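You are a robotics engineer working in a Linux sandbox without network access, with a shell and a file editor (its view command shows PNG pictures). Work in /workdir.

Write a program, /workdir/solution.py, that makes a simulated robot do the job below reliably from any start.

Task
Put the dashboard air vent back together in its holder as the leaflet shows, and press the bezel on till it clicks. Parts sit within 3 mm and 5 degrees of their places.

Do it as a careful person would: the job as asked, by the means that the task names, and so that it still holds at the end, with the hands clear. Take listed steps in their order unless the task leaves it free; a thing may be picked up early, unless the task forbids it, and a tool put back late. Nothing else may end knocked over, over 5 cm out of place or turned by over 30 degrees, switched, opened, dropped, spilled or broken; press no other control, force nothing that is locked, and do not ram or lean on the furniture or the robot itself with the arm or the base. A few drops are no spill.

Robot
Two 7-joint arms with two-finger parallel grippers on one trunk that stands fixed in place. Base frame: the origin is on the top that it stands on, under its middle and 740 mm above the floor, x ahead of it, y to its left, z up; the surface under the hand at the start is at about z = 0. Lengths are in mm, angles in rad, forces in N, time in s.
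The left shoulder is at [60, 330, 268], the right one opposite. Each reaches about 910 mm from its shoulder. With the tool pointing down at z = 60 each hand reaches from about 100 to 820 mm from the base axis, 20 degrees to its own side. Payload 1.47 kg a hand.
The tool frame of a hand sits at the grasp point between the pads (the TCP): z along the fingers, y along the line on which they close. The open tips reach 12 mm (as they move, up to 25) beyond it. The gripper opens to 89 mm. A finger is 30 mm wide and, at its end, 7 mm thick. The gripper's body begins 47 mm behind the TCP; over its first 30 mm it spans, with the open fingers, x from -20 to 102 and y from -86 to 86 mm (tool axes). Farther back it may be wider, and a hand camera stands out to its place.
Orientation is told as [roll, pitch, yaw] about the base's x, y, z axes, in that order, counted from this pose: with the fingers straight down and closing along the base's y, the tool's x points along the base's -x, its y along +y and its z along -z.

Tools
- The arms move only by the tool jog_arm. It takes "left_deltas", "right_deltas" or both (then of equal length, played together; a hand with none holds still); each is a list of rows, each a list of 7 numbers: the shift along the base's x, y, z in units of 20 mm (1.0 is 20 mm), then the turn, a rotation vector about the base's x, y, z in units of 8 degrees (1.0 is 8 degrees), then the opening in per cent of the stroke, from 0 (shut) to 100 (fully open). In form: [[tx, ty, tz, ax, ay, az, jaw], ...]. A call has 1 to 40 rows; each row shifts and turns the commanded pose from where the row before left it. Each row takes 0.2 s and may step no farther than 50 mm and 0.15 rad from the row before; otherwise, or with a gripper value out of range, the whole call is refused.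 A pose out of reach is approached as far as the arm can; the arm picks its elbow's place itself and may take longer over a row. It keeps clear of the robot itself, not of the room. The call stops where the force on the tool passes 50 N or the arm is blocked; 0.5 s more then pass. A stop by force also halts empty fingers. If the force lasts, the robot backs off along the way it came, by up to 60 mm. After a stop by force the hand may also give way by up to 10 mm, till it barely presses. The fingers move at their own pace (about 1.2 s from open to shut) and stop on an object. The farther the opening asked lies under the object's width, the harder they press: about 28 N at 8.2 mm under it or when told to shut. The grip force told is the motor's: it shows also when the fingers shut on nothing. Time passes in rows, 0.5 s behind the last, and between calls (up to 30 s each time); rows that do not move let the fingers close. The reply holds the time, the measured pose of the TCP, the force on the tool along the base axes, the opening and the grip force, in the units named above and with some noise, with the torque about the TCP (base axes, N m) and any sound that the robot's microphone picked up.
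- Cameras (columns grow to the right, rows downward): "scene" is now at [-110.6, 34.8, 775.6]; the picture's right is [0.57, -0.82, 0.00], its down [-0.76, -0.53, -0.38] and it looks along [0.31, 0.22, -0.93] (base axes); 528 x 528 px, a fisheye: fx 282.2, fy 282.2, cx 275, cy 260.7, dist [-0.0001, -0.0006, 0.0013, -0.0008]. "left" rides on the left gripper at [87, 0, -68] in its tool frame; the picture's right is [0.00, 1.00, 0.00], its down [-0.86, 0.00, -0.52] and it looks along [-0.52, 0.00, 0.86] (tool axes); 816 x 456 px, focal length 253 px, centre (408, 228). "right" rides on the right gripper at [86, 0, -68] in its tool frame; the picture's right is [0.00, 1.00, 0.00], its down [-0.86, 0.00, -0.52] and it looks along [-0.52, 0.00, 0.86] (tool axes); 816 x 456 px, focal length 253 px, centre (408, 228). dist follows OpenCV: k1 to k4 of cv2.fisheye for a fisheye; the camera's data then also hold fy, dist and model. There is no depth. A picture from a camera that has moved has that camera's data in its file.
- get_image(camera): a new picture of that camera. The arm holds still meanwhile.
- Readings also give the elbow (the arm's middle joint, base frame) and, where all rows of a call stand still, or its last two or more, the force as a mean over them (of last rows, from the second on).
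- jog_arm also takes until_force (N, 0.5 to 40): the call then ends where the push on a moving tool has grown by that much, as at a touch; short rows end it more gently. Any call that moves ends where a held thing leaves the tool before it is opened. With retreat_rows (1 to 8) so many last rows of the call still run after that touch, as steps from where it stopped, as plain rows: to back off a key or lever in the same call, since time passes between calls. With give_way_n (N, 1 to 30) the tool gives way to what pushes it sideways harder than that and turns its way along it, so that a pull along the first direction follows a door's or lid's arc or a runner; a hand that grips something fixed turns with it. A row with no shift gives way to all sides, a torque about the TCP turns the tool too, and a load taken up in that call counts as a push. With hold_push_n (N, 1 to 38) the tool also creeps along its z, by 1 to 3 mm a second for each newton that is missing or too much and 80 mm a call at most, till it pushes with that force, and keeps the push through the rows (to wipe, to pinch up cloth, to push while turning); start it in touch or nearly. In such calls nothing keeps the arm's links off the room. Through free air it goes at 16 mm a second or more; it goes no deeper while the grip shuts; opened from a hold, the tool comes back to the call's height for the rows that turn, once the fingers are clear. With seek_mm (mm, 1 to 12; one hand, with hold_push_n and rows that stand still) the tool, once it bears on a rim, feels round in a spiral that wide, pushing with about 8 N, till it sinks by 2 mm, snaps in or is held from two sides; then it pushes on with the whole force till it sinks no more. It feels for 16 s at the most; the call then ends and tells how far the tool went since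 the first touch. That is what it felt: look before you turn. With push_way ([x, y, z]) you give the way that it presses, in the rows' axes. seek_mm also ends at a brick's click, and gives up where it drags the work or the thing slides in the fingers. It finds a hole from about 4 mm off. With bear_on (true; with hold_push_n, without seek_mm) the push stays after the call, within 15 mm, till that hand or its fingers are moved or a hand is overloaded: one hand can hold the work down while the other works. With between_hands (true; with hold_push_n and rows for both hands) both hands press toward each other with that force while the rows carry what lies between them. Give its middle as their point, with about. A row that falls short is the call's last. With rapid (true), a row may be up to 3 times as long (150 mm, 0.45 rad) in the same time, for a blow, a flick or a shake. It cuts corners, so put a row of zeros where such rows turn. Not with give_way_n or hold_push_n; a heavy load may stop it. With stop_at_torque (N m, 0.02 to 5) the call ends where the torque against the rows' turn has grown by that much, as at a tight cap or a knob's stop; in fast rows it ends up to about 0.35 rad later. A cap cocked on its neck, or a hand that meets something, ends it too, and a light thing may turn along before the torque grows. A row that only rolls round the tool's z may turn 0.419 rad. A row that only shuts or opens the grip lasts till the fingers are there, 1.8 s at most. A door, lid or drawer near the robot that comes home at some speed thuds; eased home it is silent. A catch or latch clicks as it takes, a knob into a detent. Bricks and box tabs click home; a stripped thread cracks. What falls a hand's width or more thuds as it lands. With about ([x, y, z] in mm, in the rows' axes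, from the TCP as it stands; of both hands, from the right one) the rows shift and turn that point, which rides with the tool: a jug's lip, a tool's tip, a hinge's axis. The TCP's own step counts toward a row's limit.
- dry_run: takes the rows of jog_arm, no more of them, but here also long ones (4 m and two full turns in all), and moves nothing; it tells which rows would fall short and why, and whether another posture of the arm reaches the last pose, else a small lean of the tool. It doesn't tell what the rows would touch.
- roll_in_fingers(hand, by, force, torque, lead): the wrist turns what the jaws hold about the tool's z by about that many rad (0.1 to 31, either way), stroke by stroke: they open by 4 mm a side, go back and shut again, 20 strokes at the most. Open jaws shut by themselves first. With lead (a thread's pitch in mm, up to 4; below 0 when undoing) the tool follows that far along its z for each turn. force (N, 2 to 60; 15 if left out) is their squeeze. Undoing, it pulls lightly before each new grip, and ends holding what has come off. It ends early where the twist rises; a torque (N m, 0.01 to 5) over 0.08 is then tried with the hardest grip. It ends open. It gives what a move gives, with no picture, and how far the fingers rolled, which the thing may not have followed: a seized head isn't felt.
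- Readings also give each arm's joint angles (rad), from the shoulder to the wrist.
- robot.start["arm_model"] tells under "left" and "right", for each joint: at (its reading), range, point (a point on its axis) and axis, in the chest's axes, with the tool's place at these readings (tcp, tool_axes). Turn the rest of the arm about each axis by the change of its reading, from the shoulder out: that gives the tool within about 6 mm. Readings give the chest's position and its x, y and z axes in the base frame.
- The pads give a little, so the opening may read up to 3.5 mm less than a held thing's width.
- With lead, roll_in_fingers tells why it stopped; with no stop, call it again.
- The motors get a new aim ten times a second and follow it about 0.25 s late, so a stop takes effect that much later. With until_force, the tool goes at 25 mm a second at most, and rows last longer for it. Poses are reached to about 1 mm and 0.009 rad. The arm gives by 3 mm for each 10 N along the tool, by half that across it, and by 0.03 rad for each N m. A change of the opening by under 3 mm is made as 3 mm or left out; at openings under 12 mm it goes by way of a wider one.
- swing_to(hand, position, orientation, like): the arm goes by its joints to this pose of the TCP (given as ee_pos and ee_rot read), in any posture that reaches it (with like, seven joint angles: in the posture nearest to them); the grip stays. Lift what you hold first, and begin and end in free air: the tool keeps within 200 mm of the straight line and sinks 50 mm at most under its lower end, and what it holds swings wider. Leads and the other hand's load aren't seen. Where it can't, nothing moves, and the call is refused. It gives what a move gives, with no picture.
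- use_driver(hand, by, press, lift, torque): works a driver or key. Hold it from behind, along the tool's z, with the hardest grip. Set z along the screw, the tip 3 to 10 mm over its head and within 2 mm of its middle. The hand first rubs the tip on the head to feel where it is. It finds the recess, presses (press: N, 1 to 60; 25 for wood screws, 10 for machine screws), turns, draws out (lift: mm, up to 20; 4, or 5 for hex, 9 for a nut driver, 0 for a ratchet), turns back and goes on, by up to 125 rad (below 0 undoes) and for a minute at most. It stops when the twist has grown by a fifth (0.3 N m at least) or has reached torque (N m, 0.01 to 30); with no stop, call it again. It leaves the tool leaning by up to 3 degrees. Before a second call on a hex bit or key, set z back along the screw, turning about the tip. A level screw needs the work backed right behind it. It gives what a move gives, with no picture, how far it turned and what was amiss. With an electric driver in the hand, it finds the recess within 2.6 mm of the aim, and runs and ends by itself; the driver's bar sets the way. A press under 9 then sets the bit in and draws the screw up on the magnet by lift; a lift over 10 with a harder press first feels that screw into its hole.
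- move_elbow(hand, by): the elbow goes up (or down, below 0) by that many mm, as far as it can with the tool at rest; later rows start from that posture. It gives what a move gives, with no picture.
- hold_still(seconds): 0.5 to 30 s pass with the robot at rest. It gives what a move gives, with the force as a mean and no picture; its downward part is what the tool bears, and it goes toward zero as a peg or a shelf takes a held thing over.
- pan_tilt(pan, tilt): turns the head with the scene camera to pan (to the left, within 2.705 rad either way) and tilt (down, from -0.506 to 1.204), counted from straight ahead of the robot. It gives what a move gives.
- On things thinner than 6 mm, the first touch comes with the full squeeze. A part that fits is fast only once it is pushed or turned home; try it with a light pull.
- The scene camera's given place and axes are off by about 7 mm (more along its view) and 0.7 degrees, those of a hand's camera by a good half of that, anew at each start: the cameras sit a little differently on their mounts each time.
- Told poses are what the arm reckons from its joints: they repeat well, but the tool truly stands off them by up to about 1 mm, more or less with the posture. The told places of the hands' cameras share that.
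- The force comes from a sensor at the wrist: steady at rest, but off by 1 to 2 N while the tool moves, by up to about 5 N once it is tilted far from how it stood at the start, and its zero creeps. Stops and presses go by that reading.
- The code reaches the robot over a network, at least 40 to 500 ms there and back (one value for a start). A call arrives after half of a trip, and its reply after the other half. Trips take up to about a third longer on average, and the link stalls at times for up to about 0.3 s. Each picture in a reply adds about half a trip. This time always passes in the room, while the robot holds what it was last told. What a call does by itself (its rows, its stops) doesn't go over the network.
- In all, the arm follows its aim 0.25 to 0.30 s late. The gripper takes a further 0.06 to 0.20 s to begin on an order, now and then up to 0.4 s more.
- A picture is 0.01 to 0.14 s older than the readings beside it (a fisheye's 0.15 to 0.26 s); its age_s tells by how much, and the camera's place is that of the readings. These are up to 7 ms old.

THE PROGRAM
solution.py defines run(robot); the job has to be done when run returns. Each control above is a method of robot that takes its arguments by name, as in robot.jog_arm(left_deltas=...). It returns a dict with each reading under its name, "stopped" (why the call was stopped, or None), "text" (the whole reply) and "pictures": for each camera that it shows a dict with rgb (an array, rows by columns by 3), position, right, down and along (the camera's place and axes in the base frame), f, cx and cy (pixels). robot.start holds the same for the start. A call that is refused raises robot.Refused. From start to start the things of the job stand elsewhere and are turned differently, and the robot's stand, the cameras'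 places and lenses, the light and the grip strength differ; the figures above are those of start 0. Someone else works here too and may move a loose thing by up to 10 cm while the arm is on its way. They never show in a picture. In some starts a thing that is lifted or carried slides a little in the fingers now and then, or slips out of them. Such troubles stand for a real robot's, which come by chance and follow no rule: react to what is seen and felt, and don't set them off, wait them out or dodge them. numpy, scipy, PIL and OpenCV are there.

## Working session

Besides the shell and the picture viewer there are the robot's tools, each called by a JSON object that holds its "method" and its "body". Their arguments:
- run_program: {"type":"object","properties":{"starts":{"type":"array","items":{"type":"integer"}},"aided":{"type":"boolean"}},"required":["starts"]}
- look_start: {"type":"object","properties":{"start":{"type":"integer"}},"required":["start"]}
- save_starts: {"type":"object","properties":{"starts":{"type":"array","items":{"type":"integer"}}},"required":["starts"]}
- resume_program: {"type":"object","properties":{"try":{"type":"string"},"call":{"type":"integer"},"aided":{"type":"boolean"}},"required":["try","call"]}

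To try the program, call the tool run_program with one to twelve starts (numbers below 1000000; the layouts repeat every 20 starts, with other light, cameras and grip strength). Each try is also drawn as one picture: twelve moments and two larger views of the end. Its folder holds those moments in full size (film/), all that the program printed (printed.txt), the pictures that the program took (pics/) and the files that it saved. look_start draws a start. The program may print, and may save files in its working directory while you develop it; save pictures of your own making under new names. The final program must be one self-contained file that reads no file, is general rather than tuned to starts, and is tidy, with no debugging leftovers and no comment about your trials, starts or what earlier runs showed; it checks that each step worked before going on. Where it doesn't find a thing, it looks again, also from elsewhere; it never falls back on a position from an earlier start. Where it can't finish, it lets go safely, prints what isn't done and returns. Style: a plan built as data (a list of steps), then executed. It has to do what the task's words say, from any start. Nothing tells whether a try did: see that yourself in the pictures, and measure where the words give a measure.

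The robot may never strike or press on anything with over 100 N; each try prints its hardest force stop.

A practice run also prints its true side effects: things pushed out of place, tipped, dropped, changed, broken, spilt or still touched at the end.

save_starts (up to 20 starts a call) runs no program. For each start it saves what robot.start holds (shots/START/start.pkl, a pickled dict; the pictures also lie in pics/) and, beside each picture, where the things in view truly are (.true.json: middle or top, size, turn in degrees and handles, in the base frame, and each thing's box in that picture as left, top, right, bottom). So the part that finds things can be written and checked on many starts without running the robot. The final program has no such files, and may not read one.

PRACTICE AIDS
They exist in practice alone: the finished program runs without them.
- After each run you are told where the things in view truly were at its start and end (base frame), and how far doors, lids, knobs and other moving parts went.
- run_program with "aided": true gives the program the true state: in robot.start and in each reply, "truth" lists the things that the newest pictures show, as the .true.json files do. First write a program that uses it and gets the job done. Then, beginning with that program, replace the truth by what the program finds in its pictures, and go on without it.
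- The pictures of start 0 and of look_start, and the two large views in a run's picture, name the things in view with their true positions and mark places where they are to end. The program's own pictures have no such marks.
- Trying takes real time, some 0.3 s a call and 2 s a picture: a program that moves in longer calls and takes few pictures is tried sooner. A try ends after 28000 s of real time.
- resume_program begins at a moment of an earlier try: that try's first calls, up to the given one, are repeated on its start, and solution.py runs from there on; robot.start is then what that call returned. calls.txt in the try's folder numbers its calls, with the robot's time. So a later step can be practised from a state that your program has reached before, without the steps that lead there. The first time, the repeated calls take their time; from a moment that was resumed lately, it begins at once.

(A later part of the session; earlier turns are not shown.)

```bash
cd /workdir; sed -n 800,1170p solution.py
```

```text
                 "right": [(10, -270), (10, -130), (40, -400), (20, 0), (20, 170)]}
OTHER = {"left": "right", "right": "left"}
AHEAD = 120             # the hands stay within so much of the housing, since the leaflet stands behind it
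BAY = (-15, 0, 0)       # the middle of the housing's large bay
FEELERS = [(0, 0), (1.2, 0), (-1.2, 0), (0.5, 1.3), (-0.5, -1.3), (2.3, 0), (-2.3, 0),
           (-0.6, 1.3), (0.6, -1.3), (1.7, 0.7), (-1.7, -0.7), (3.3, 0), (-3.3, 0)]
PUSHES = (10, 16, 21, 26, 30, 34, 38)
TRIES = 12


class Job:
    def __init__(self, robot):
        self.robot = robot
        self.arms = {
            "left": Arm(robot, "left", wrist=-0.5, room=130, home=stance(170, 580, 200, -PI / 2),
                        posture=[0.5, -0.6, -1.2, 2.3, 2.5, -1.2, -1.9]),
            "right": Arm(robot, "right", wrist=-PI, room=215, home=stance(290, -300, 200, -PI / 2),
                         posture=[0.1, -0.9, 0, 2.8, 0, 1.2, -1.45])}
        self.housing = None
        self.fitted = []            # (kind, seat in the housing) of the parts that are in
        self.misses = []            # the poses at which a part was seen but not got,
        self.vain_grasps = []       # and the stances in which the hands failed to get it
        self.bias = defaultdict(lambda: np.zeros(2))        # by grip: how far beside the aim parts have gone in

    # -------- getting ready

    def unfold_left_arm(self):
        """Brings the left arm into the posture in which it can work close to its own base."""
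        arm = self.arms["left"]
        arm.move(stance(167, 715, 220, 0))
        arm.swing(stance(113.5, 523, 170, -PI / 2), [-0.4, -0.45, -0.66, 2.56, 2.81, -0.97, -2.39])
        arm.go_home()

    def make_way_for(self, side):
        self.arms[OTHER[side]].go_home()
        return self.arms[side]

    def find_housing(self):
        arm = self.make_way_for("right")
        for spot in HOUSING_LOOKOUTS:
            arm.travel(spot, WIDE)
            for sighting in detect(arm.look(), HOUSING, (*spot[:2], 0), 260, 2):
                if sighting.support > HOUSING.clear:
                    self.housing = pose_of((*sighting.pose[:2, 3], 0), yaw_of(sighting.pose))
                    return
        raise Trouble("the housing is nowhere to be seen")

    def take_turn(self, side):
        """Sends the other hand out of the way; the first time, calibrates this hand's camera on the housing."""
        if self.housing is None:
            self.find_housing()
        arm = self.make_way_for(side)
        if not arm.calibrated:
            middle, yaw = self.housing[:2, 3], nearest(yaw_of(self.housing), EASY_YAW, PI)
            views = []
            for shift, height, turn in (((20, 70 * np.sign(arm.base[1])), 200, 0), ((0, 0), LOOK, 0),
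                                        ((-15, 0), LOOK, PI / 2), ((0, 0), LOOK, PI)):
                spot = lookout(middle + shift, height, yaw - turn)
                if arm.reaches(spot):
                    arm.travel(spot, WIDE)
                    views.append(arm.look(self.screens()[1:]))
            self.housing = calibrate(views, HOUSING.shape, self.housing) if len(views) > 1 else None
            if self.housing is None:
                raise Trouble("the housing is not where it was seen")
            arm.calibrated = True
        return arm

    # -------- looking

    def screens(self):
        """The shapes and poses of the housing and of what is in it."""
        return [(HOUSING.shape, self.housing)] + [(kind.shape, self.housing @ seat) for kind, seat in self.fitted]

    def see_housing(self, views):
        """Measures the housing anew, since it has play in its holder."""
        self.housing, support = fit(views, HOUSING.shape, self.housing, (3, 3, 0, 0, 0, 0.02))
        if support < 0.42:
            self.housing = None
            raise Trouble("the housing is not where it was seen")

    def in_housing(self, point, margin=5):
        return bool((np.abs(local(self.housing, point)[:2]) < (83 + margin, 27 + margin)).all())

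    def is_seated(self, kind, sighting, seat):
        """Whether no point of a part is more than a little off its place, but for a slight swing on its pins."""
        points, swing = kind.shape.points, np.clip(angles_of(sighting.pose)[2], -0.2, 0.2) * (kind is not BEZEL)
        seen = local(self.housing @ seat, place_of(sighting.pose @ pose_of(roll=-swing), points))
        flips = ([1, 1, 1], [-1, -1, 1])[:1 + kind.reversible]
        return min(norm(seen - points * flip, axis=1).max() for flip in flips) < 4

    def misses_at(self, pose):
        return sum(distance(pose, miss) < 8 for miss in self.misses)

    def is_loose_part(self, views, kind, sighting):
        """Whether a sighting is no look-alike, no known thing, and not one that was reached for twice in vain."""
        points, middle = place_of(sighting.pose, kind.shape.points), sighting.pose[:3, 3]
        inside = sum(shape.holders(local(pose, points)) for shape, pose in self.screens())
        in_mid_air = middle[2] > 55 and not self.in_housing(middle)
        return (not in_mid_air and np.mean(inside > 0) < 0.25 and self.misses_at(sighting.pose) < 2
                and not any(self.is_seated(kind, sighting, seat) for other, seat in self.fitted if other is kind)
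                and (kind not in (VANE, SLAT) or prominence(views, kind.shape, sighting.pose) > 0.18))

    def confirm(self, views, kind, centre, radius, count):
        """A loose part round a centre that the last view shows and that all views bear out, if there is one."""
        for rough in detect(views[-1], kind, centre, radius, count):
            sighting = examine(views, kind, rough, views[-1].camera()[:3, 3] - rough.pose[:3, 3], kind.mix_up)
            if sighting.support > kind.clear and self.is_loose_part(views, kind, sighting):
                return sighting
        return None

    def look_closer(self, arm, kind, pose, radius):
        views = arm.look_round(pose, [(HOUSING_BULK, self.housing)])
        return self.confirm(views, kind, (*pose[:2, 3], 4), radius, 2)

    def search(self, arm, kind):
        """Looks for a part beside the housing; upright ones come first, which makes room round a fallen one."""
        arm.go_home()
        for shift in PART_LOOKOUTS[arm.side]:
            spot = lookout(self.housing[:2, 3] + shift, 200, -PI / 2)
            if not arm.reaches(spot):
                continue
            arm.travel(spot, WIDE)
            view = arm.look([(HOUSING_BULK, self.housing)])
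            roughs = [rough for rough in detect(view, kind, (spot[0], spot[1] + 30, 4), 170, 5)
                      if rough.support > 0.42 and rough.pose[0, 3] < self.housing[0, 3] + AHEAD
                      and self.is_loose_part([view], kind, rough)]
            roughs.sort(key=lambda rough: (rough.rest is not kind.rests[0], -rough.support))
            for rough in roughs[:4]:
                with suppress(Trouble):
                    sighting = self.look_closer(arm, kind, rough.pose, 18)
                    if sighting:
                        return sighting
        return None

    def inspect(self, arm, kind, seat):
        """Looks for a part in its seat, or else astray in or on the housing."""
        views = arm.look_round(self.housing @ seat, self.screens()[1:])
        if kind is not BEZEL:
            self.see_housing(views)
            for view in views:
                view.screens.append((HOUSING.shape, self.housing))
        sighting = examine(views, kind, Sighting(self.housing @ seat, 0, kind.rests[0]), np.array([0, 0, 1]))
        if sighting.support > (0.45 if self.is_seated(kind, sighting, seat) else kind.clear):
            return sighting
        return (self.confirm(views, kind, place_of(self.housing, (0, 0, RIM)), 90, 2)
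                or self.confirm(views, kind, place_of(self.housing, (0, 0, RIM - 23)), 90, 2))

    # -------- handling

    def awkwardness(self, arm, state, part):
        """The strain of a stance, and how near it brings the arm to its own base or the hand to the housing."""
        hand = hand_pose(state)
        cramp = max(0.0, arm.room - norm(wrist_of(state)[:2] - arm.base))
        inward = (place_of(self.housing, BAY) - part[:3, 3]) * [1, 1, 0] * self.in_housing(part[:3, 3])
        crowded = any(point[2] < RIM and self.in_housing(point, 10) for point in place_of(hand, PALM))
        return arm.strain(state) + cramp / 10 - hand[:3, 2] @ inward / max(1, norm(inward) / 10) + 5 * crowded

    def plan_grasp(self, arm, sighting):
        """The easiest stance that has not yet failed to take a part, and the pose that it will have in the hand."""
        def cost(way):
            repeats = sum(norm(wrist_of(way[0]) - wrist_of(vain)) < 15 for vain in self.vain_grasps)
            return self.awkwardness(arm, way[0], part) + 6 * repeats

        grip, (yaw, pitch, roll) = sighting.rest.grip, angles_of(sighting.pose)
        if not grip.follows_roll:
            roll = angles_of(sighting.rest.pose)[2]
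        part = pose_of(sighting.pose[:3, 3], yaw, pitch, roll)
        ways = [(arm.stance_for(part @ pose_of(roll=lean) @ inv(held)), held)
                for held in [pose_of(yaw=flip) @ grip.held for flip in (0, PI)[:1 + grip.either_way]]
                for lean in np.linspace(-grip.lean, grip.lean, 7)]
        for grasp, held in sorted(ways, key=cost):
            if arm.reaches(backed(grasp, 27), backed(grasp, -3)):
                return grasp, held.copy()
        raise Trouble(f"the {arm.side} hand cannot reach the part")

    def plan_touch(self, arm, part):
        """The easiest stance, if any is in reach, with the shut fingertips on a flat blade, best of all along it."""
        def cost(way):
            return self.awkwardness(arm, way, part) + 3 * abs(math.sin(way[3] - yaw_of(part)))

        middle = place_of(part, (0, 0, -4)) + (0, 0, 22)
        ways = [arm.stance_for(pose_of(middle, yaw_of(part) + eighths * PI / 4)) for eighths in range(8)]
        return next((way for way in sorted(ways, key=cost) if arm.reaches(backed(way, 24), way)), None)

    def slide_blade(self, arm, touch, slide):
        """Draws a flat blade over the floor, if the shut fingertips get down to it; it lags a little behind them."""
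        arm.travel(backed(touch, 24), 0)
        arm.go(arm.corrected(touch), 4, touch=3)
        if arm.aim[2] < touch[2] + 13:
            arm.go(arm.aim + stance(*(slide + 4 * unit(slide) - (0, 0, 0.5)), 0), 4)

    def make_room(self, arm, kind, sighting):
        """Settles where the fingers are to take a flat blade, sliding it first if they would land on something."""
        for slides_left in (2, 1, 0):
            part, view = sighting.pose, arm.look([(HOUSING_BULK, self.housing)])
            touch = self.plan_touch(arm, part) if slides_left else None
            on_tray = part[2, 3] > 4
            lengths = (0, 0) if touch is None else (8 * self.misses_at(part), 36 if on_tray else 70)
            slide, grip = find_room(view, kind.shape, part, sighting.rest.grip, *lengths)
            if not slide.any():
                return replace(sighting, rest=replace(sighting.rest, grip=grip))
            self.slide_blade(arm, touch, slide)
            sighting = self.look_closer(arm, kind, pose_of(slide) @ part, 18 + int(norm(slide)))
            if sighting is None or not sighting.rest.grip.off_floor:
                raise Trouble(f"the {kind.name} does not lie where it was slid")

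    def pick(self, arm, kind, sighting):
        """Takes hold of a part, after a last look at it; gives its pose in the hand."""
        grip, part = sighting.rest.grip, sighting.pose
        self.misses.append(part)
        grasp, held = self.plan_grasp(arm, sighting)
        self.vain_grasps.append(grasp)
        arm.travel(backed(grasp, 27), grip.opening)
        seen, support = fit([arm.look(self.screens())], kind.shape, part, level_slack(part, 3, 0.03))
        if support < 0.42:
            raise Trouble(f"the {kind.name} is no longer where it was seen")
        grasp[:4] += *(seen - part)[:3, 3], nearest(yaw_of(seen) - yaw_of(part), 0)
        arm.go(arm.corrected(backed(grasp, -4 * grip.off_floor)), 4, touch=4)
        if norm((arm.state() - grasp)[:3]) > 5:
            raise Trouble(f"the fingers did not get round the {kind.name}")
        held[0, 3], _, held[2, 3] = local(arm.pose(), seen[:3, 3])
        if grip.off_floor:
            arm.pinch()
        if not -min(3.5, grip.width / 2) < arm.grip(0) - grip.width < 1.5:
            arm.grip(grip.opening)
            raise Trouble(f"the fingers did not close on the {kind.name}")
        arm.load, arm.taken_at = grip.width, grasp
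        del self.misses[-1], self.vain_grasps[-1]
        return held

    def over_seat(self, arm, seat, carried, height, shift=(0, 0)):
        """The stance that has a part at a height over its seat, or a shift beside that."""
        return arm.stance_for(self.housing @ seat @ pose_of((*shift, height - seat[2, 3])) @ inv(carried))

    def plan_entry(self, arm, kind, grip, held, seat):
        """The easiest turn, out of its pose in the seat, with which the hand can let go of a part."""
        turns = [pose_of(yaw=flip, roll=swing)
                 for flip in (0, PI)[:1 + kind.reversible] for swing in (grip.swing, -grip.swing)]
        ways = [(self.over_seat(arm, seat, held @ inv(turn), grip.let_go), turn) for turn in turns]
        for state, turn in sorted(ways, key=lambda way: self.awkwardness(arm, way[0], self.housing @ seat)):
            if arm.reaches(state):
                return turn
        raise Trouble(f"the {arm.side} hand cannot reach the {kind.name}'s seat")

    def see_held(self, arm, kind, grip, held):
        """Measures the housing, and how a part has slid in the fingers but for a turn about its pins."""
        view = arm.look(self.screens()[1:])
        expected = view.hand_pose @ held
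        pose, support = fit([view], kind.shape, expected, grip.slide)
        slid = inv(expected) @ pose if support > 0.35 else np.eye(4)
        view.screens.append((kind.shape, expected @ slid))
        self.see_housing([view])
        return held @ pose_of(slid[:3, 3], *angles_of(slid)[:2])

    def insert(self, arm, kind, grip, held, seat):
        """Lowers a held part into its seat, feeling round where it catches, and lets go."""
        def lower(shift):
            for height, step, gain in ((grip.catches + 6, 4, 0.7), (grip.let_go, 2, 0.5)):
                target = self.over_seat(arm, seat, held @ inv(turn), height, self.bias[grip] + shift)
                if not arm.go(arm.corrected(target, gain), step, touch=3):
                    break
            return place_of(arm.pose(), held[:3, 3])[2]

        turn = self.plan_entry(arm, kind, grip, held, seat)
        arm.rise(arm.aim[2] + 20, 7)
        arm.travel(self.over_seat(arm, seat, held @ inv(turn), 116))
        held = self.see_held(arm, kind, grip, held)
        heights = {}
        for shift in FEELERS:
            heights[shift] = lower(shift)
            if heights[shift] < grip.entered:
                self.bias[grip] += 0.7 * np.array(shift)
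                break
            arm.rise(arm.aim[2] + max(8, grip.catches + 8 - heights[shift]), 8)
        else:
            if min(heights.values()) > grip.entered + 5:
                raise Trouble(f"the {kind.name} finds no way into the housing")
            lower(min(heights, key=heights.get))
        arm.release()

    def fit_part(self, kind, side, seat):
        """Puts a part in and looks whether it sits; takes it up again if not, if need be with the other hand."""
        self.misses, self.vain_grasps = [], []
        for attempt in range(TRIES + 1):
            try:
                arm = self.take_turn(side)
                sighting = self.inspect(arm, kind, seat) if attempt else None
                if sighting and self.is_seated(kind, sighting, seat):
                    self.fitted.append((kind, seat))
                    return
                if attempt == TRIES:
                    break
                sighting = sighting or self.search(arm, kind)
                if sighting is None:
                    side, self.misses = OTHER[side], []
                    raise Trouble(f"the {arm.side} hand sees no {kind.name} that it can take")
                if sighting.rest.grip.off_floor and not self.in_housing(sighting.pose[:3, 3]):
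                    sighting = self.make_room(arm, kind, sighting)
                self.insert(arm, kind, sighting.rest.grip, self.pick(arm, kind, sighting), seat)
            except (Trouble, self.robot.Refused) as trouble:
                print(f"Trying again, as {trouble}")
                self.arms[side].put_back()
        raise Trouble(f"the {kind.name} would not go in")

    def press_once(self, arm):
        """Presses with the open fingertips on the bezel's long bars, harder and harder; tells whether it clicked."""
        yaw = nearest(yaw_of(self.housing) - 1.017, EASY_YAW, PI)
        arm.travel(stance(*self.housing[:2, 3], 112, yaw), WIDE)
        if arm.go(arm.corrected(stance(*self.housing[:2, 3], 98, yaw)), 2, touch=3):
            raise Trouble("the fingers found no bezel to press")
        slip = np.zeros(2)
        for force in PUSHES:
            arm.jog([[*(slip / 40).tolist(), 0, 0, 0, 0, 100]] * 2 + [[0, 0, 0, 0, 0, 0, 100]] * 5, hold_push_n=force)
            arm.aim, slip = arm.state(), 0.3 * arm.read("wrist_force")[:2]
            if "heard: snap" in arm.reply["text"] or arm.reply["stopped"]:
                break
        else:
            arm.go(at_height(arm.aim, arm.aim[2] - 14), 1)
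        return "heard: snap" in arm.reply["text"]

    def press_bezel(self):
        for _ in range(3):
            arm = self.take_turn("right")
            clicked = self.press_once(arm)
            arm.rise(LOOK, 8)
            if clicked:
                return
        raise Trouble("the bezel did not click")

    def clear_hands(self):
        for arm in self.arms.values():
            arm.put_back()
            arm.go_home()


# ---------------------------------------------------------------- the plan

@dataclass
class Step:
    title: str
    action: object
    arguments: tuple = ()


PLAN = [
    Step("unfold the left arm", Job.unfold_left_arm),
    Step("find the housing in its holder", Job.find_housing),
    *[Step(f"lay in vane {n}", Job.fit_part, (VANE, "right", pose_of((-15, y, 50))))
      for n, y in enumerate((11, -11), 1)],
    *[Step(f"lay in slat {n}", Job.fit_part, (SLAT, "left", pose_of((SLAT_NOTCHES[k], 0, 74), PI / 2)))
      for n, k in enumerate((0, 5, 1, 4, 2, 3), 1)],
    Step("lay in the thumb wheel", Job.fit_part, (WHEEL, "right", pose_of((66, 0, 74)))),
    Step("lay the bezel on, its small window over the wheel", Job.fit_part, (BEZEL, "right", pose_of((0, 0, 85)))),
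    Step("press the bezel on till it clicks", Job.press_bezel),
    Step("take the hands clear", Job.clear_hands),
]


def run(robot):
    job = Job(robot)
    for number, step in enumerate(PLAN):
        try:
            step.action(job, *step.arguments)
        except (Trouble, robot.Refused) as trouble:
            print(f"Stopped, as {trouble}. Not done: " + "; ".join(left.title for left in PLAN[number:]))
            with suppress(Trouble, robot.Refused):
                job.clear_hands()
            return
        print(f"Done: {step.title}")
```

```bash
cd /workdir; cp solution.py solution_045.py; rm -rf src_v9; cp -r src src_v9; md5sum solution.py
```

```text
993277992f694d7ed2724a182de425af  solution.py
```

{"method": "run_program", "body": {"starts": [317,303,316,319,300,308,302,313,314,318,306,309], "aided": false}}

```text
start 317: the program ran to its end; ended at 559 s after 353 calls; force stops 0; side effects: none; picture: runs/045_start317/film.png
truly, at the start (base frame, mm): silver slat middle [208.0, 439.0, 15.0], turned -101.0 degrees; silver slat middle [252.0, 430.0, 15.0], turned -101.0 degrees; silver slat middle [296.0, 422.0, 15.0], turned -101.0 degrees; silver slat middle [192.0, 357.0, 15.0], turned -101.0 degrees; silver slat middle [236.0, 348.0, 15.0], turned -101.0 degrees; silver slat middle [280.0, 339.0, 15.0], turned -101.0 degrees; white vane middle [187.0, -76.0, 15.0], turned -90.0 degrees; white vane middle [227.0, -76.0, 15.0], turned -90.0 degrees; red thumb wheel middle [209.0, -194.0, 22.0], turned -90.0 degrees; black bezel middle [301.0, -110.0, 11.0], turned -90.0 degrees; air vent leaflet middle [550.0, 95.0, 133.0], turned -86.0 degrees; vent housing middle [250.0, 150.0, 51.0], turned -90.0 degrees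; vent holder middle [250.0, 150.0, 19.0], turned -90.0 degrees; grey parts tray middle [255.0, -110.0, 7.0], turned -90.0 degrees; garage door section middle [826.0, 39.0, 427.0], turned to -0.0 degrees (shut 0.0, open 95.0)
truly, at the end (base frame, mm): silver slat middle [250.0, 155.0, 70.0], turned 180.0 degrees; silver slat middle [250.0, 113.0, 70.0], turned -180.0 degrees; silver slat middle [250.0, 197.0, 70.0], turned 180.0 degrees; silver slat middle [250.0, 176.0, 70.0], turned 180.0 degrees; silver slat middle [250.0, 218.0, 70.0], turned -180.0 degrees; silver slat middle [251.0, 134.0, 70.0], turned 180.0 degrees; white vane middle [261.0, 166.0, 46.0], turned -90.0 degrees; white vane middle [239.0, 166.0, 46.0], turned -90.0 degrees; red thumb wheel middle [250.0, 85.0, 74.0], turned -90.0 degrees; black bezel middle [250.0, 151.0, 84.0], turned -90.0 degrees; grey parts tray middle [255.0, -110.0, 7.0], turned -90.0 degrees; blue parts tray middle [241.0, 390.0, 6.0], turned -102.0 degrees; teal towel middle [503.0, -395.0, 20.0], its own corners [[523.0, -391.0, 1.0], [573.0, -454.0, 1.0], [517.0, -434.0, 51.0], [436.0, -300.0, 1.0]], 29% lying open
truly, parts that move: garage door section turns from 0 (shut) to 95 (open) degrees: -0 at the start, -0 to -0 on the way, -0 at the end
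Done: unfold the left arm
Done: find the housing in its holder
Done: lay in vane 1
Done: lay in vane 2
Done: lay in slat 1
Done: lay in slat 2
Done: lay in slat 3
Done: lay in slat 4
Done: lay in slat 5
Done: lay in slat 6
Done: lay in the thumb wheel
Done: lay the bezel on, its small window over the wheel
Done: press the bezel on till it clicks
Done: take the hands clear

start 303: the program ran to its end; ended at 573 s after 352 calls; force stops 0; side effects: none; picture: runs/045_start303/film.png
truly, at the start (base frame, mm): silver slat middle [193.0, 437.0, 15.0], turned -86.0 degrees; silver slat middle [238.0, 440.0, 15.0], turned -86.0 degrees; silver slat middle [283.0, 443.0, 15.0], turned -86.0 degrees; silver slat middle [198.0, 353.0, 15.0], turned -86.0 degrees; silver slat middle [243.0, 356.0, 15.0], turned -86.0 degrees; silver slat middle [288.0, 359.0, 15.0], turned -86.0 degrees; white vane middle [187.0, -88.0, 15.0], turned -89.0 degrees; white vane middle [227.0, -88.0, 15.0], turned -89.0 degrees; red thumb wheel middle [210.0, -206.0, 22.0], turned -89.0 degrees; black bezel middle [301.0, -121.0, 11.0], turned -89.0 degrees; air vent leaflet middle [551.0, 147.0, 133.0], turned -85.0 degrees; vent housing middle [250.0, 150.0, 51.0], turned -90.0 degrees; vent holder middle [250.0, 150.0, 19.0], turned -90.0 degrees; grey parts tray middle [255.0, -122.0, 7.0], turned -89.0 degrees; garage door section middle [826.0, 39.0, 427.0], turned to -0.0 degrees (shut 0.0, open 95.0)
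truly, at the end (base frame, mm): silver slat middle [249.0, 217.0, 70.0], turned 180.0 degrees; silver slat middle [250.0, 112.0, 70.0], turned -180.0 degrees; silver slat middle [249.0, 195.0, 70.0], turned -179.0 degrees; silver slat middle [249.0, 154.0, 70.0], turned -180.0 degrees; silver slat middle [249.0, 133.0, 70.0], turned -180.0 degrees; silver slat middle [250.0, 175.0, 70.0], turned -180.0 degrees; white vane middle [260.0, 164.0, 46.0], turned -90.0 degrees; white vane middle [238.0, 164.0, 46.0], turned -90.0 degrees; red thumb wheel middle [249.0, 83.0, 74.0], turned -90.0 degrees; black bezel middle [249.0, 149.0, 84.0], turned -90.0 degrees; grey parts tray middle [255.0, -122.0, 7.0], turned -89.0 degrees; blue parts tray middle [236.0, 397.0, 6.0], turned -86.0 degrees; teal towel middle [503.0, -395.0, 20.0], its own corners [[523.0, -391.0, 1.0], [573.0, -454.0, 1.0], [517.0, -434.0, 51.0], [436.0, -300.0, 1.0]], 29% lying open
truly, parts that move: garage door section turns from 0 (shut) to 95 (open) degrees: -0 at the start, -0 to -0 on the way, -0 at the end
Done: unfold the left arm
Done: find the housing in its holder
Done: lay in vane 1
Done: lay in vane 2
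Done: lay in slat 1
Done: lay in slat 2
Done: lay in slat 3
Done: lay in slat 4
Done: lay in slat 5
Done: lay in slat 6
Done: lay in the thumb wheel
Done: lay the bezel on, its small window over the wheel
Done: press the bezel on till it clicks
Done: take the hands clear

start 316: the program ran to its end; ended at 584 s after 333 calls; force stops 0; side effects: none; picture: runs/045_start316/film.png
truly, at the start (base frame, mm): silver slat middle [155.0, 532.0, 15.0], turned -90.0 degrees; silver slat middle [200.0, 532.0, 15.0], turned -90.0 degrees; silver slat middle [245.0, 532.0, 15.0], turned -90.0 degrees; silver slat middle [155.0, 448.0, 15.0], turned -90.0 degrees; silver slat middle [200.0, 448.0, 15.0], turned -90.0 degrees; silver slat middle [245.0, 448.0, 15.0], turned -90.0 degrees; white vane middle [138.0, -18.0, 15.0], turned -67.0 degrees; white vane middle [175.0, -2.0, 15.0], turned -67.0 degrees; red thumb wheel middle [204.0, -118.0, 22.0], turned -67.0 degrees; black bezel middle [256.0, -5.0, 11.0], turned -67.0 degrees; air vent leaflet middle [512.0, 170.0, 133.0], turned -87.0 degrees; grey parts tray middle [214.0, -23.0, 7.0], turned -67.0 degrees; vent housing middle [200.0, 250.0, 51.0], turned -90.0 degrees; vent holder middle [200.0, 250.0, 19.0], turned -90.0 degrees; garage door section middle [777.0, 139.0, 427.0], turned to -0.0 degrees (shut 0.0, open 95.0); blue parts tray middle [200.0, 490.0, 6.0], turned -90.0 degrees
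truly, at the end (base frame, mm): silver slat middle [199.0, 317.0, 70.0], turned 180.0 degrees; silver slat middle [199.0, 212.0, 70.0], turned 179.0 degrees; silver slat middle [200.0, 254.0, 70.0], turned 180.0 degrees; silver slat middle [199.0, 275.0, 70.0], turned 180.0 degrees; silver slat middle [199.0, 233.0, 70.0], turned 180.0 degrees; silver slat middle [199.0, 296.0, 70.0], turned 180.0 degrees; white vane middle [188.0, 265.0, 46.0], turned -90.0 degrees; white vane middle [211.0, 264.0, 46.0], turned -90.0 degrees; red thumb wheel middle [200.0, 184.0, 74.0], turned -90.0 degrees; black bezel middle [200.0, 250.0, 84.0], turned -90.0 degrees; blue parts tray middle [199.0, 490.0, 6.0], turned -90.0 degrees; teal towel middle [453.0, -295.0, 20.0], its own corners [[473.0, -291.0, 1.0], [523.0, -354.0, 1.0], [467.0, -334.0, 51.0], [386.0, -200.0, 1.0]], 29% lying open; grey parts tray middle [214.0, -23.0, 7.0], turned -67.0 degrees; vent housing middle [200.0, 250.0, 51.0], turned -90.0 degrees; vent holder middle [200.0, 250.0, 19.0], turned -90.0 degrees
truly, parts that move: garage door section turns from 0 (shut) to 95 (open) degrees: -0 at the start, -0 to -0 on the way, -0 at the end
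Done: unfold the left arm
Done: find the housing in its holder
Done: lay in vane 1
Done: lay in vane 2
Done: lay in slat 1
Done: lay in slat 2
Done: lay in slat 3
Done: lay in slat 4
Done: lay in slat 5
Done: lay in slat 6
Done: lay in the thumb wheel
Done: lay the bezel on, its small window over the wheel
Done: press the bezel on till it clicks
Done: take the hands clear

start 319: the program ran to its end; ended at 647 s after 344 calls; force stops 0; side effects: none; picture: runs/045_start319/film.png
truly, at the start (base frame, mm): silver slat middle [150.0, 542.0, 15.0], turned -95.0 degrees; silver slat middle [195.0, 539.0, 15.0], turned -95.0 degrees; silver slat middle [239.0, 535.0, 15.0], turned -95.0 degrees; silver slat middle [143.0, 459.0, 15.0], turned -95.0 degrees; silver slat middle [188.0, 455.0, 15.0], turned -95.0 degrees; silver slat middle [233.0, 452.0, 15.0], turned -95.0 degrees; white vane middle [137.0, 24.0, 15.0], turned -90.0 degrees; white vane middle [177.0, 24.0, 15.0], turned -90.0 degrees; red thumb wheel middle [159.0, -94.0, 22.0], turned -90.0 degrees; black bezel middle [251.0, -10.0, 11.0], turned -90.0 degrees; grey parts tray middle [205.0, -10.0, 7.0], turned -90.0 degrees; air vent leaflet middle [486.0, 320.0, 133.0], turned -81.0 degrees; vent housing middle [200.0, 250.0, 51.0], turned -90.0 degrees; vent holder middle [200.0, 250.0, 19.0], turned -90.0 degrees; garage door section middle [777.0, 139.0, 427.0], turned to -0.0 degrees (shut 0.0, open 95.0); teal towel middle [453.0, -295.0, 20.0], its own corners [[473.0, -291.0, 1.0], [523.0, -354.0, 1.0], [467.0, -334.0, 51.0], [386.0, -200.0, 1.0]], 29% lying open
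truly, at the end (base frame, mm): silver slat middle [199.0, 316.0, 70.0], turned 180.0 degrees; silver slat middle [199.0, 212.0, 70.0], turned -180.0 degrees; silver slat middle [199.0, 295.0, 70.0], turned 180.0 degrees; silver slat middle [199.0, 254.0, 70.0], turned 180.0 degrees; silver slat middle [200.0, 233.0, 70.0], turned 180.0 degrees; silver slat middle [199.0, 275.0, 70.0], turned 180.0 degrees; white vane middle [210.0, 264.0, 46.0], turned -90.0 degrees; white vane middle [188.0, 263.0, 46.0], turned -90.0 degrees; red thumb wheel middle [200.0, 183.0, 74.0], turned -90.0 degrees; black bezel middle [199.0, 249.0, 84.0], turned -90.0 degrees; blue parts tray middle [192.0, 497.0, 6.0], turned -94.0 degrees; teal towel middle [453.0, -295.0, 20.0], its own corners [[473.0, -291.0, 1.0], [523.0, -354.0, 1.0], [467.0, -334.0, 51.0], [386.0, -200.0, 1.0]], 29% lying open; grey parts tray middle [203.0, -10.0, 7.0], turned -90.0 degrees; vent housing middle [199.0, 249.0, 51.0], turned -90.0 degrees; vent holder middle [200.0, 250.0, 19.0], turned -90.0 degrees; air vent leaflet middle [486.0, 320.0, 133.0], turned -81.0 degrees
truly, parts that move: garage door section turns from 0 (shut) to 95 (open) degrees: -0 at the start, -0 to -0 on the way, -0 at the end
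Done: unfold the left arm
Done: find the housing in its holder
Done: lay in vane 1
Done: lay in vane 2
Done: lay in slat 1
Done: lay in slat 2
Done: lay in slat 3
Done: lay in slat 4
Done: lay in slat 5
Done: lay in slat 6
Done: lay in the thumb wheel
Done: lay the bezel on, its small window over the wheel
Done: press the bezel on till it clicks
Done: take the hands clear

start 300: the program ran to its end; ended at 583 s after 351 calls; force stops 0; side effects: none; picture: runs/045_start300/film.png
truly, at the start (base frame, mm): silver slat middle [205.0, 432.0, 15.0], turned -90.0 degrees; silver slat middle [250.0, 432.0, 15.0], turned -90.0 degrees; silver slat middle [295.0, 432.0, 15.0], turned -90.0 degrees; silver slat middle [205.0, 348.0, 15.0], turned -90.0 degrees; silver slat middle [250.0, 348.0, 15.0], turned -90.0 degrees; silver slat middle [295.0, 348.0, 15.0], turned -90.0 degrees; white vane middle [187.0, -76.0, 15.0], turned -90.0 degrees; white vane middle [227.0, -76.0, 15.0], turned -90.0 degrees; red thumb wheel middle [209.0, -194.0, 22.0], turned -90.0 degrees; black bezel middle [301.0, -110.0, 11.0], turned -90.0 degrees; air vent leaflet middle [544.0, 53.0, 133.0], turned -93.0 degrees; vent housing middle [250.0, 150.0, 51.0], turned -90.0 degrees; vent holder middle [250.0, 150.0, 19.0], turned -90.0 degrees; grey parts tray middle [255.0, -110.0, 7.0], turned -90.0 degrees; garage door section middle [826.0, 39.0, 427.0], turned to -0.0 degrees (shut 0.0, open 95.0)
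truly, at the end (base frame, mm): silver slat middle [250.0, 196.0, 70.0], turned -180.0 degrees; silver slat middle [249.0, 112.0, 70.0], turned -180.0 degrees; silver slat middle [249.0, 217.0, 70.0], turned -180.0 degrees; silver slat middle [249.0, 175.0, 70.0], turned 180.0 degrees; silver slat middle [249.0, 133.0, 70.0], turned -180.0 degrees; silver slat middle [249.0, 153.0, 70.0], turned 180.0 degrees; white vane middle [260.0, 164.0, 46.0], turned -90.0 degrees; white vane middle [239.0, 164.0, 46.0], turned -90.0 degrees; red thumb wheel middle [249.0, 82.0, 74.0], turned -90.0 degrees; black bezel middle [249.0, 149.0, 84.0], turned -90.0 degrees; grey parts tray middle [256.0, -110.0, 7.0], turned -90.0 degrees; blue parts tray middle [249.0, 390.0, 6.0], turned -90.0 degrees; teal towel middle [504.0, -395.0, 20.0], its own corners [[523.0, -391.0, 1.0], [574.0, -454.0, 1.0], [517.0, -434.0, 51.0], [437.0, -300.0, 1.0]], 29% lying open; air vent leaflet middle [544.0, 53.0, 133.0], turned -93.0 degrees
truly, parts that move: garage door section turns from 0 (shut) to 95 (open) degrees: -0 at the start, -0 to -0 on the way, -0 at the end
Done: unfold the left arm
Done: find the housing in its holder
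Done: lay in vane 1
Done: lay in vane 2
Done: lay in slat 1
Done: lay in slat 2
Done: lay in slat 3
Done: lay in slat 4
Done: lay in slat 5
Done: lay in slat 6
Done: lay in the thumb wheel
Done: lay the bezel on, its small window over the wheel
Done: press the bezel on till it clicks
Done: take the hands clear

start 308: the program ran to its end; ended at 578 s after 352 calls; force stops 0; side effects: none; picture: runs/045_start308/film.png
truly, at the start (base frame, mm): silver slat middle [198.0, 426.0, 15.0], turned -84.0 degrees; silver slat middle [243.0, 430.0, 15.0], turned -84.0 degrees; silver slat middle [287.0, 435.0, 15.0], turned -84.0 degrees; silver slat middle [206.0, 342.0, 15.0], turned -84.0 degrees; silver slat middle [251.0, 347.0, 15.0], turned -84.0 degrees; silver slat middle [296.0, 351.0, 15.0], turned -84.0 degrees; white vane middle [187.0, -76.0, 15.0], turned -90.0 degrees; white vane middle [227.0, -76.0, 15.0], turned -90.0 degrees; red thumb wheel middle [209.0, -194.0, 22.0], turned -90.0 degrees; black bezel middle [293.0, -120.0, 11.0], turned -103.0 degrees; air vent leaflet middle [531.0, 151.0, 133.0], turned -97.0 degrees; vent housing middle [250.0, 150.0, 51.0], turned -90.0 degrees; vent holder middle [250.0, 150.0, 19.0], turned -90.0 degrees; grey parts tray middle [255.0, -110.0, 7.0], turned -90.0 degrees; garage door section middle [826.0, 39.0, 427.0], turned to -0.0 degrees (shut 0.0, open 95.0)
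truly, at the end (base frame, mm): silver slat middle [251.0, 218.0, 70.0], turned 180.0 degrees; silver slat middle [251.0, 197.0, 70.0], turned 180.0 degrees; silver slat middle [250.0, 155.0, 70.0], turned 180.0 degrees; silver slat middle [250.0, 134.0, 70.0], turned 180.0 degrees; silver slat middle [251.0, 113.0, 70.0], turned 180.0 degrees; silver slat middle [251.0, 176.0, 70.0], turned 180.0 degrees; white vane middle [261.0, 165.0, 46.0], turned -90.0 degrees; white vane middle [239.0, 165.0, 46.0], turned -90.0 degrees; red thumb wheel middle [251.0, 84.0, 74.0], turned -91.0 degrees; black bezel middle [251.0, 150.0, 84.0], turned -90.0 degrees; grey parts tray middle [255.0, -110.0, 7.0], turned -90.0 degrees; blue parts tray middle [248.0, 389.0, 6.0], turned -85.0 degrees; teal towel middle [504.0, -395.0, 20.0], its own corners [[523.0, -391.0, 1.0], [574.0, -454.0, 1.0], [517.0, -434.0, 51.0], [437.0, -300.0, 1.0]], 29% lying open
truly, parts that move: garage door section turns from 0 (shut) to 95 (open) degrees: -0 at the start, -0 to -0 on the way, -0 at the end
Done: unfold the left arm
Done: find the housing in its holder
Done: lay in vane 1
Done: lay in vane 2
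Done: lay in slat 1
Done: lay in slat 2
Done: lay in slat 3
Done: lay in slat 4
Done: lay in slat 5
Done: lay in slat 6
Done: lay in the thumb wheel
Done: lay the bezel on, its small window over the wheel
Done: press the bezel on till it clicks
Done: take the hands clear

start 302: the program ran to its end; ended at 575 s after 343 calls; force stops 0; side effects: none; picture: runs/045_start302/film.png
truly, at the start (base frame, mm): silver slat middle [205.0, 432.0, 15.0], turned -90.0 degrees; silver slat middle [250.0, 432.0, 15.0], turned -90.0 degrees; silver slat middle [295.0, 432.0, 15.0], turned -90.0 degrees; silver slat middle [205.0, 348.0, 15.0], turned -90.0 degrees; silver slat middle [250.0, 348.0, 15.0], turned -90.0 degrees; silver slat middle [295.0, 348.0, 15.0], turned -90.0 degrees; white vane middle [187.0, -76.0, 15.0], turned -90.0 degrees; white vane middle [227.0, -76.0, 15.0], turned -90.0 degrees; red thumb wheel middle [209.0, -194.0, 22.0], turned -90.0 degrees; black bezel middle [301.0, -110.0, 11.0], turned -90.0 degrees; air vent leaflet middle [530.0, 138.0, 133.0], turned -102.0 degrees; vent housing middle [250.0, 150.0, 51.0], turned -90.0 degrees; garage door section middle [826.0, 39.0, 427.0], turned to -0.0 degrees (shut 0.0, open 95.0); vent holder middle [250.0, 150.0, 19.0], turned -90.0 degrees; grey parts tray middle [255.0, -110.0, 7.0], turned -90.0 degrees
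truly, at the end (base frame, mm): silver slat middle [249.0, 217.0, 70.0], turned -180.0 degrees; silver slat middle [249.0, 113.0, 70.0], turned 180.0 degrees; silver slat middle [249.0, 197.0, 70.0], turned 180.0 degrees; silver slat middle [249.0, 176.0, 70.0], turned 180.0 degrees; silver slat middle [249.0, 134.0, 70.0], turned 180.0 degrees; silver slat middle [249.0, 155.0, 70.0], turned 180.0 degrees; white vane middle [238.0, 164.0, 46.0], turned -90.0 degrees; white vane middle [260.0, 165.0, 46.0], turned -90.0 degrees; red thumb wheel middle [249.0, 84.0, 74.0], turned -90.0 degrees; black bezel middle [249.0, 150.0, 84.0], turned -90.0 degrees; grey parts tray middle [254.0, -110.0, 7.0], turned -90.0 degrees; blue parts tray middle [248.0, 390.0, 6.0], turned -90.0 degrees; teal towel middle [503.0, -395.0, 20.0], its own corners [[523.0, -391.0, 1.0], [573.0, -454.0, 1.0], [517.0, -434.0, 51.0], [436.0, -300.0, 1.0]], 29% lying open
truly, parts that move: garage door section turns from 0 (shut) to 95 (open) degrees: -0 at the start, -0 to -0 on the way, -0 at the end
Done: unfold the left arm
Done: find the housing in its holder
Done: lay in vane 1
Done: lay in vane 2
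Done: lay in slat 1
Done: lay in slat 2
Done: lay in slat 3
Done: lay in slat 4
Done: lay in slat 5
Done: lay in slat 6
Done: lay in the thumb wheel
Done: lay the bezel on, its small window over the wheel
Done: press the bezel on till it clicks
Done: take the hands clear

start 313: the program ran to its end; ended at 638 s after 345 calls; force stops 0; side effects: none; picture: runs/045_start313/film.png
truly, at the start (base frame, mm): silver slat middle [205.0, 432.0, 15.0], turned -90.0 degrees; silver slat middle [250.0, 432.0, 15.0], turned -90.0 degrees; silver slat middle [295.0, 432.0, 15.0], turned -90.0 degrees; silver slat middle [205.0, 348.0, 15.0], turned -90.0 degrees; silver slat middle [250.0, 348.0, 15.0], turned -90.0 degrees; silver slat middle [295.0, 348.0, 15.0], turned -90.0 degrees; white vane middle [187.0, -76.0, 15.0], turned -90.0 degrees; white vane middle [227.0, -76.0, 15.0], turned -90.0 degrees; red thumb wheel middle [209.0, -194.0, 22.0], turned -90.0 degrees; black bezel middle [301.0, -110.0, 11.0], turned -90.0 degrees; air vent leaflet middle [537.0, 126.0, 133.0], turned -98.0 degrees; vent housing middle [250.0, 150.0, 51.0], turned -90.0 degrees; vent holder middle [250.0, 150.0, 19.0], turned -90.0 degrees; grey parts tray middle [255.0, -110.0, 7.0], turned -90.0 degrees; garage door section middle [826.0, 39.0, 427.0], turned to -0.0 degrees (shut 0.0, open 95.0)
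truly, at the end (base frame, mm): silver slat middle [249.0, 133.0, 70.0], turned 180.0 degrees; silver slat middle [249.0, 112.0, 70.0], turned 180.0 degrees; silver slat middle [250.0, 196.0, 70.0], turned 180.0 degrees; silver slat middle [249.0, 175.0, 70.0], turned 180.0 degrees; silver slat middle [250.0, 217.0, 70.0], turned 179.0 degrees; silver slat middle [249.0, 155.0, 70.0], turned 180.0 degrees; white vane middle [260.0, 165.0, 46.0], turned -90.0 degrees; white vane middle [239.0, 165.0, 46.0], turned -90.0 degrees; red thumb wheel middle [249.0, 84.0, 74.0], turned -90.0 degrees; black bezel middle [250.0, 150.0, 84.0], turned -90.0 degrees; grey parts tray middle [255.0, -110.0, 7.0], turned -90.0 degrees; blue parts tray middle [250.0, 390.0, 6.0], turned -91.0 degrees; teal towel middle [504.0, -395.0, 20.0], its own corners [[523.0, -391.0, 1.0], [574.0, -454.0, 1.0], [517.0, -434.0, 51.0], [437.0, -300.0, 1.0]], 29% lying open
truly, parts that move: garage door section turns from 0 (shut) to 95 (open) degrees: -0 at the start, -0 to -0 on the way, -0 at the end
Done: unfold the left arm
Done: find the housing in its holder
Done: lay in vane 1
Done: lay in vane 2
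Done: lay in slat 1
Done: lay in slat 2
Done: lay in slat 3
Done: lay in slat 4
Done: lay in slat 5
Done: lay in slat 6
Done: lay in the thumb wheel
Done: lay the bezel on, its small window over the wheel
Done: press the bezel on till it clicks
Done: take the hands clear

start 314: the program ran to its end; ended at 563 s after 342 calls; force stops 0; side effects: none; picture: runs/045_start314/film.png
truly, at the start (base frame, mm): silver slat middle [205.0, 432.0, 15.0], turned -90.0 degrees; silver slat middle [250.0, 432.0, 15.0], turned -90.0 degrees; silver slat middle [295.0, 432.0, 15.0], turned -90.0 degrees; silver slat middle [205.0, 348.0, 15.0], turned -90.0 degrees; silver slat middle [250.0, 348.0, 15.0], turned -90.0 degrees; silver slat middle [295.0, 348.0, 15.0], turned -90.0 degrees; white vane middle [187.0, -76.0, 15.0], turned -90.0 degrees; white vane middle [227.0, -76.0, 15.0], turned -90.0 degrees; red thumb wheel middle [209.0, -194.0, 22.0], turned -90.0 degrees; black bezel middle [301.0, -110.0, 11.0], turned -90.0 degrees; air vent leaflet middle [539.0, 28.0, 133.0], turned -92.0 degrees; vent housing middle [250.0, 150.0, 51.0], turned -90.0 degrees; vent holder middle [250.0, 150.0, 19.0], turned -90.0 degrees; grey parts tray middle [255.0, -110.0, 7.0], turned -90.0 degrees; garage door section middle [826.0, 39.0, 427.0], turned to -0.0 degrees (shut 0.0, open 95.0)
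truly, at the end (base frame, mm): silver slat middle [250.0, 134.0, 70.0], turned -180.0 degrees; silver slat middle [251.0, 113.0, 70.0], turned -180.0 degrees; silver slat middle [250.0, 196.0, 70.0], turned -180.0 degrees; silver slat middle [251.0, 176.0, 70.0], turned -180.0 degrees; silver slat middle [250.0, 218.0, 70.0], turned -180.0 degrees; silver slat middle [251.0, 154.0, 70.0], turned -180.0 degrees; white vane middle [261.0, 165.0, 46.0], turned -90.0 degrees; white vane middle [240.0, 165.0, 46.0], turned -90.0 degrees; red thumb wheel middle [250.0, 84.0, 74.0], turned -90.0 degrees; black bezel middle [251.0, 150.0, 84.0], turned -90.0 degrees; grey parts tray middle [255.0, -110.0, 7.0], turned -90.0 degrees; blue parts tray middle [247.0, 390.0, 6.0], turned -90.0 degrees; teal towel middle [503.0, -395.0, 20.0], its own corners [[523.0, -391.0, 1.0], [573.0, -454.0, 1.0], [517.0, -434.0, 51.0], [436.0, -300.0, 1.0]], 29% lying open; air vent leaflet middle [539.0, 28.0, 133.0], turned -92.0 degrees
truly, parts that move: garage door section turns from 0 (shut) to 95 (open) degrees: -0 at the start, -0 to -0 on the way, -0 at the end
Done: unfold the left arm
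Done: find the housing in its holder
Done: lay in vane 1
Done: lay in vane 2
Done: lay in slat 1
Done: lay in slat 2
Done: lay in slat 3
Done: lay in slat 4
Done: lay in slat 5
Done: lay in slat 6
Done: lay in the thumb wheel
Done: lay the bezel on, its small window over the wheel
Done: press the bezel on till it clicks
Done: take the hands clear

start 318: the program ran to its end; ended at 721 s after 352 calls; force stops 0; side effects: none; picture: runs/045_start318/film.png
truly, at the start (base frame, mm): silver slat middle [205.0, 432.0, 15.0], turned -90.0 degrees; silver slat middle [250.0, 432.0, 15.0], turned -90.0 degrees; silver slat middle [295.0, 432.0, 15.0], turned -90.0 degrees; silver slat middle [205.0, 348.0, 15.0], turned -90.0 degrees; silver slat middle [250.0, 348.0, 15.0], turned -90.0 degrees; silver slat middle [295.0, 348.0, 15.0], turned -90.0 degrees; white vane middle [187.0, -76.0, 15.0], turned -90.0 degrees; white vane middle [227.0, -76.0, 15.0], turned -90.0 degrees; red thumb wheel middle [209.0, -194.0, 22.0], turned -90.0 degrees; black bezel middle [301.0, -110.0, 11.0], turned -90.0 degrees; air vent leaflet middle [550.0, 151.0, 133.0], turned -84.0 degrees; garage door section middle [826.0, 39.0, 427.0], turned to -0.0 degrees (shut 0.0, open 95.0); vent housing middle [250.0, 150.0, 51.0], turned -90.0 degrees; vent holder middle [250.0, 150.0, 19.0], turned -90.0 degrees; grey parts tray middle [255.0, -110.0, 7.0], turned -90.0 degrees; garage door section middle [833.0, 40.0, -2.0], turned to 0.0 degrees (shut 0.0, open 95.0)
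truly, at the end (base frame, mm): silver slat middle [250.0, 133.0, 70.0], turned 180.0 degrees; silver slat middle [250.0, 112.0, 70.0], turned 180.0 degrees; silver slat middle [250.0, 196.0, 70.0], turned 180.0 degrees; silver slat middle [251.0, 175.0, 70.0], turned 180.0 degrees; silver slat middle [250.0, 217.0, 70.0], turned -180.0 degrees; silver slat middle [250.0, 154.0, 70.0], turned 180.0 degrees; white vane middle [239.0, 164.0, 46.0], turned -90.0 degrees; white vane middle [262.0, 164.0, 46.0], turned -90.0 degrees; red thumb wheel middle [250.0, 83.0, 74.0], turned -90.0 degrees; black bezel middle [250.0, 149.0, 84.0], turned -90.0 degrees; grey parts tray middle [255.0, -110.0, 7.0], turned -90.0 degrees; blue parts tray middle [248.0, 390.0, 6.0], turned -90.0 degrees; teal towel middle [503.0, -395.0, 20.0], its own corners [[523.0, -391.0, 1.0], [573.0, -454.0, 1.0], [517.0, -434.0, 51.0], [436.0, -300.0, 1.0]], 29% lying open
truly, parts that move: garage door section turns from 0 (shut) to 95 (open) degrees: -0 at the start, -0 to -0 on the way, -0 at the end; garage door section turns from 0 (shut) to 95 (open) degrees: 0 at the start, 0 to 0 on the way, 0 at the end; garage door section turns from 0 (shut) to 95 (open) degrees: -0 at the start, -0 to -0 on the way, -0 at the end
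Done: unfold the left arm
Done: find the housing in its holder
Done: lay in vane 1
Done: lay in vane 2
Done: lay in slat 1
Done: lay in slat 2
Done: lay in slat 3
Done: lay in slat 4
Done: lay in slat 5
Done: lay in slat 6
Done: lay in the thumb wheel
Done: lay the bezel on, its small window over the wheel
Done: press the bezel on till it clicks
Done: take the hands clear

start 306: the program ran to its end; ended at 729 s after 357 calls; force stops 0; side effects: none; picture: runs/045_start306/film.png
truly, at the start (base frame, mm): silver slat middle [190.0, 422.0, 15.0], turned -78.0 degrees; silver slat middle [234.0, 431.0, 15.0], turned -78.0 degrees; silver slat middle [279.0, 441.0, 15.0], turned -78.0 degrees; silver slat middle [208.0, 340.0, 15.0], turned -78.0 degrees; silver slat middle [252.0, 349.0, 15.0], turned -78.0 degrees; silver slat middle [296.0, 358.0, 15.0], turned -78.0 degrees; white vane middle [187.0, -76.0, 15.0], turned -90.0 degrees; white vane middle [227.0, -76.0, 15.0], turned -90.0 degrees; red thumb wheel middle [209.0, -194.0, 22.0], turned -90.0 degrees; black bezel middle [301.0, -110.0, 11.0], turned -90.0 degrees; air vent leaflet middle [544.0, 159.0, 133.0], turned -98.0 degrees; vent housing middle [250.0, 150.0, 51.0], turned -90.0 degrees; vent holder middle [250.0, 150.0, 19.0], turned -90.0 degrees; grey parts tray middle [255.0, -110.0, 7.0], turned -90.0 degrees; garage door section middle [826.0, 39.0, 427.0], turned to -0.0 degrees (shut 0.0, open 95.0)
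truly, at the end (base frame, mm): silver slat middle [250.0, 217.0, 70.0], turned -180.0 degrees; silver slat middle [250.0, 196.0, 70.0], turned -180.0 degrees; silver slat middle [249.0, 153.0, 70.0], turned -180.0 degrees; silver slat middle [249.0, 112.0, 70.0], turned 180.0 degrees; silver slat middle [249.0, 175.0, 70.0], turned 180.0 degrees; silver slat middle [250.0, 133.0, 70.0], turned -180.0 degrees; white vane middle [261.0, 164.0, 46.0], turned -90.0 degrees; white vane middle [239.0, 164.0, 46.0], turned -90.0 degrees; red thumb wheel middle [249.0, 83.0, 74.0], turned -90.0 degrees; black bezel middle [249.0, 149.0, 84.0], turned -90.0 degrees; grey parts tray middle [255.0, -110.0, 7.0], turned -90.0 degrees; blue parts tray middle [240.0, 389.0, 6.0], turned -78.0 degrees; teal towel middle [503.0, -395.0, 20.0], its own corners [[523.0, -391.0, 1.0], [573.0, -454.0, 1.0], [517.0, -434.0, 51.0], [436.0, -300.0, 1.0]], 29% lying open
truly, parts that move: garage door section turns from 0 (shut) to 95 (open) degrees: -0 at the start, -0 to -0 on the way, -0 at the end
Done: unfold the left arm
Done: find the housing in its holder
Done: lay in vane 1
Done: lay in vane 2
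Done: lay in slat 1
Done: lay in slat 2
Done: lay in slat 3
Done: lay in slat 4
Done: lay in slat 5
Done: lay in slat 6
Done: lay in the thumb wheel
Done: lay the bezel on, its small window over the wheel
Done: press the bezel on till it clicks
Done: take the hands clear

start 309: the program ran to its end; ended at 594 s after 359 calls; force stops 0; side effects: none; picture: runs/045_start309/film.png
truly, at the start (base frame, mm): silver slat middle [193.0, 430.0, 15.0], turned -84.0 degrees; silver slat middle [238.0, 434.0, 15.0], turned -84.0 degrees; silver slat middle [283.0, 438.0, 15.0], turned -84.0 degrees; silver slat middle [202.0, 346.0, 15.0], turned -84.0 degrees; silver slat middle [246.0, 350.0, 15.0], turned -84.0 degrees; silver slat middle [291.0, 355.0, 15.0], turned -84.0 degrees; white vane middle [187.0, -76.0, 15.0], turned -90.0 degrees; white vane middle [227.0, -76.0, 15.0], turned -90.0 degrees; red thumb wheel middle [209.0, -194.0, 22.0], turned -90.0 degrees; black bezel middle [293.0, -126.0, 11.0], turned -81.0 degrees; air vent leaflet middle [554.0, 76.0, 133.0], turned -88.0 degrees; garage door section middle [826.0, 39.0, 427.0], turned to -0.0 degrees (shut 0.0, open 95.0); vent housing middle [250.0, 150.0, 51.0], turned -90.0 degrees; grey parts tray middle [255.0, -110.0, 7.0], turned -90.0 degrees; vent holder middle [250.0, 150.0, 19.0], turned -90.0 degrees
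truly, at the end (base frame, mm): silver slat middle [249.0, 113.0, 70.0], turned 180.0 degrees; silver slat middle [249.0, 134.0, 70.0], turned 180.0 degrees; silver slat middle [249.0, 176.0, 70.0], turned -180.0 degrees; silver slat middle [249.0, 198.0, 70.0], turned -180.0 degrees; silver slat middle [249.0, 218.0, 70.0], turned -180.0 degrees; silver slat middle [249.0, 155.0, 70.0], turned 180.0 degrees; white vane middle [260.0, 165.0, 46.0], turned -90.0 degrees; white vane middle [238.0, 166.0, 46.0], turned -90.0 degrees; red thumb wheel middle [249.0, 85.0, 74.0], turned -90.0 degrees; black bezel middle [249.0, 151.0, 84.0], turned -90.0 degrees; grey parts tray middle [255.0, -110.0, 7.0], turned -90.0 degrees; blue parts tray middle [239.0, 392.0, 6.0], turned -84.0 degrees; teal towel middle [504.0, -395.0, 20.0], its own corners [[523.0, -391.0, 1.0], [574.0, -454.0, 1.0], [517.0, -434.0, 51.0], [437.0, -300.0, 1.0]], 29% lying open
truly, parts that move: garage door section turns from 0 (shut) to 95 (open) degrees: -0 at the start, -0 to -0 on the way, -0 at the end
Done: unfold the left arm
Done: find the housing in its holder
Done: lay in vane 1
Done: lay in vane 2
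Done: lay in slat 1
Done: lay in slat 2
Done: lay in slat 3
Done: lay in slat 4
Done: lay in slat 5
Done: lay in slat 6
Done: lay in the thumb wheel
Done: lay the bezel on, its small window over the wheel
Done: press the bezel on till it clicks
Done: take the hands clear
```

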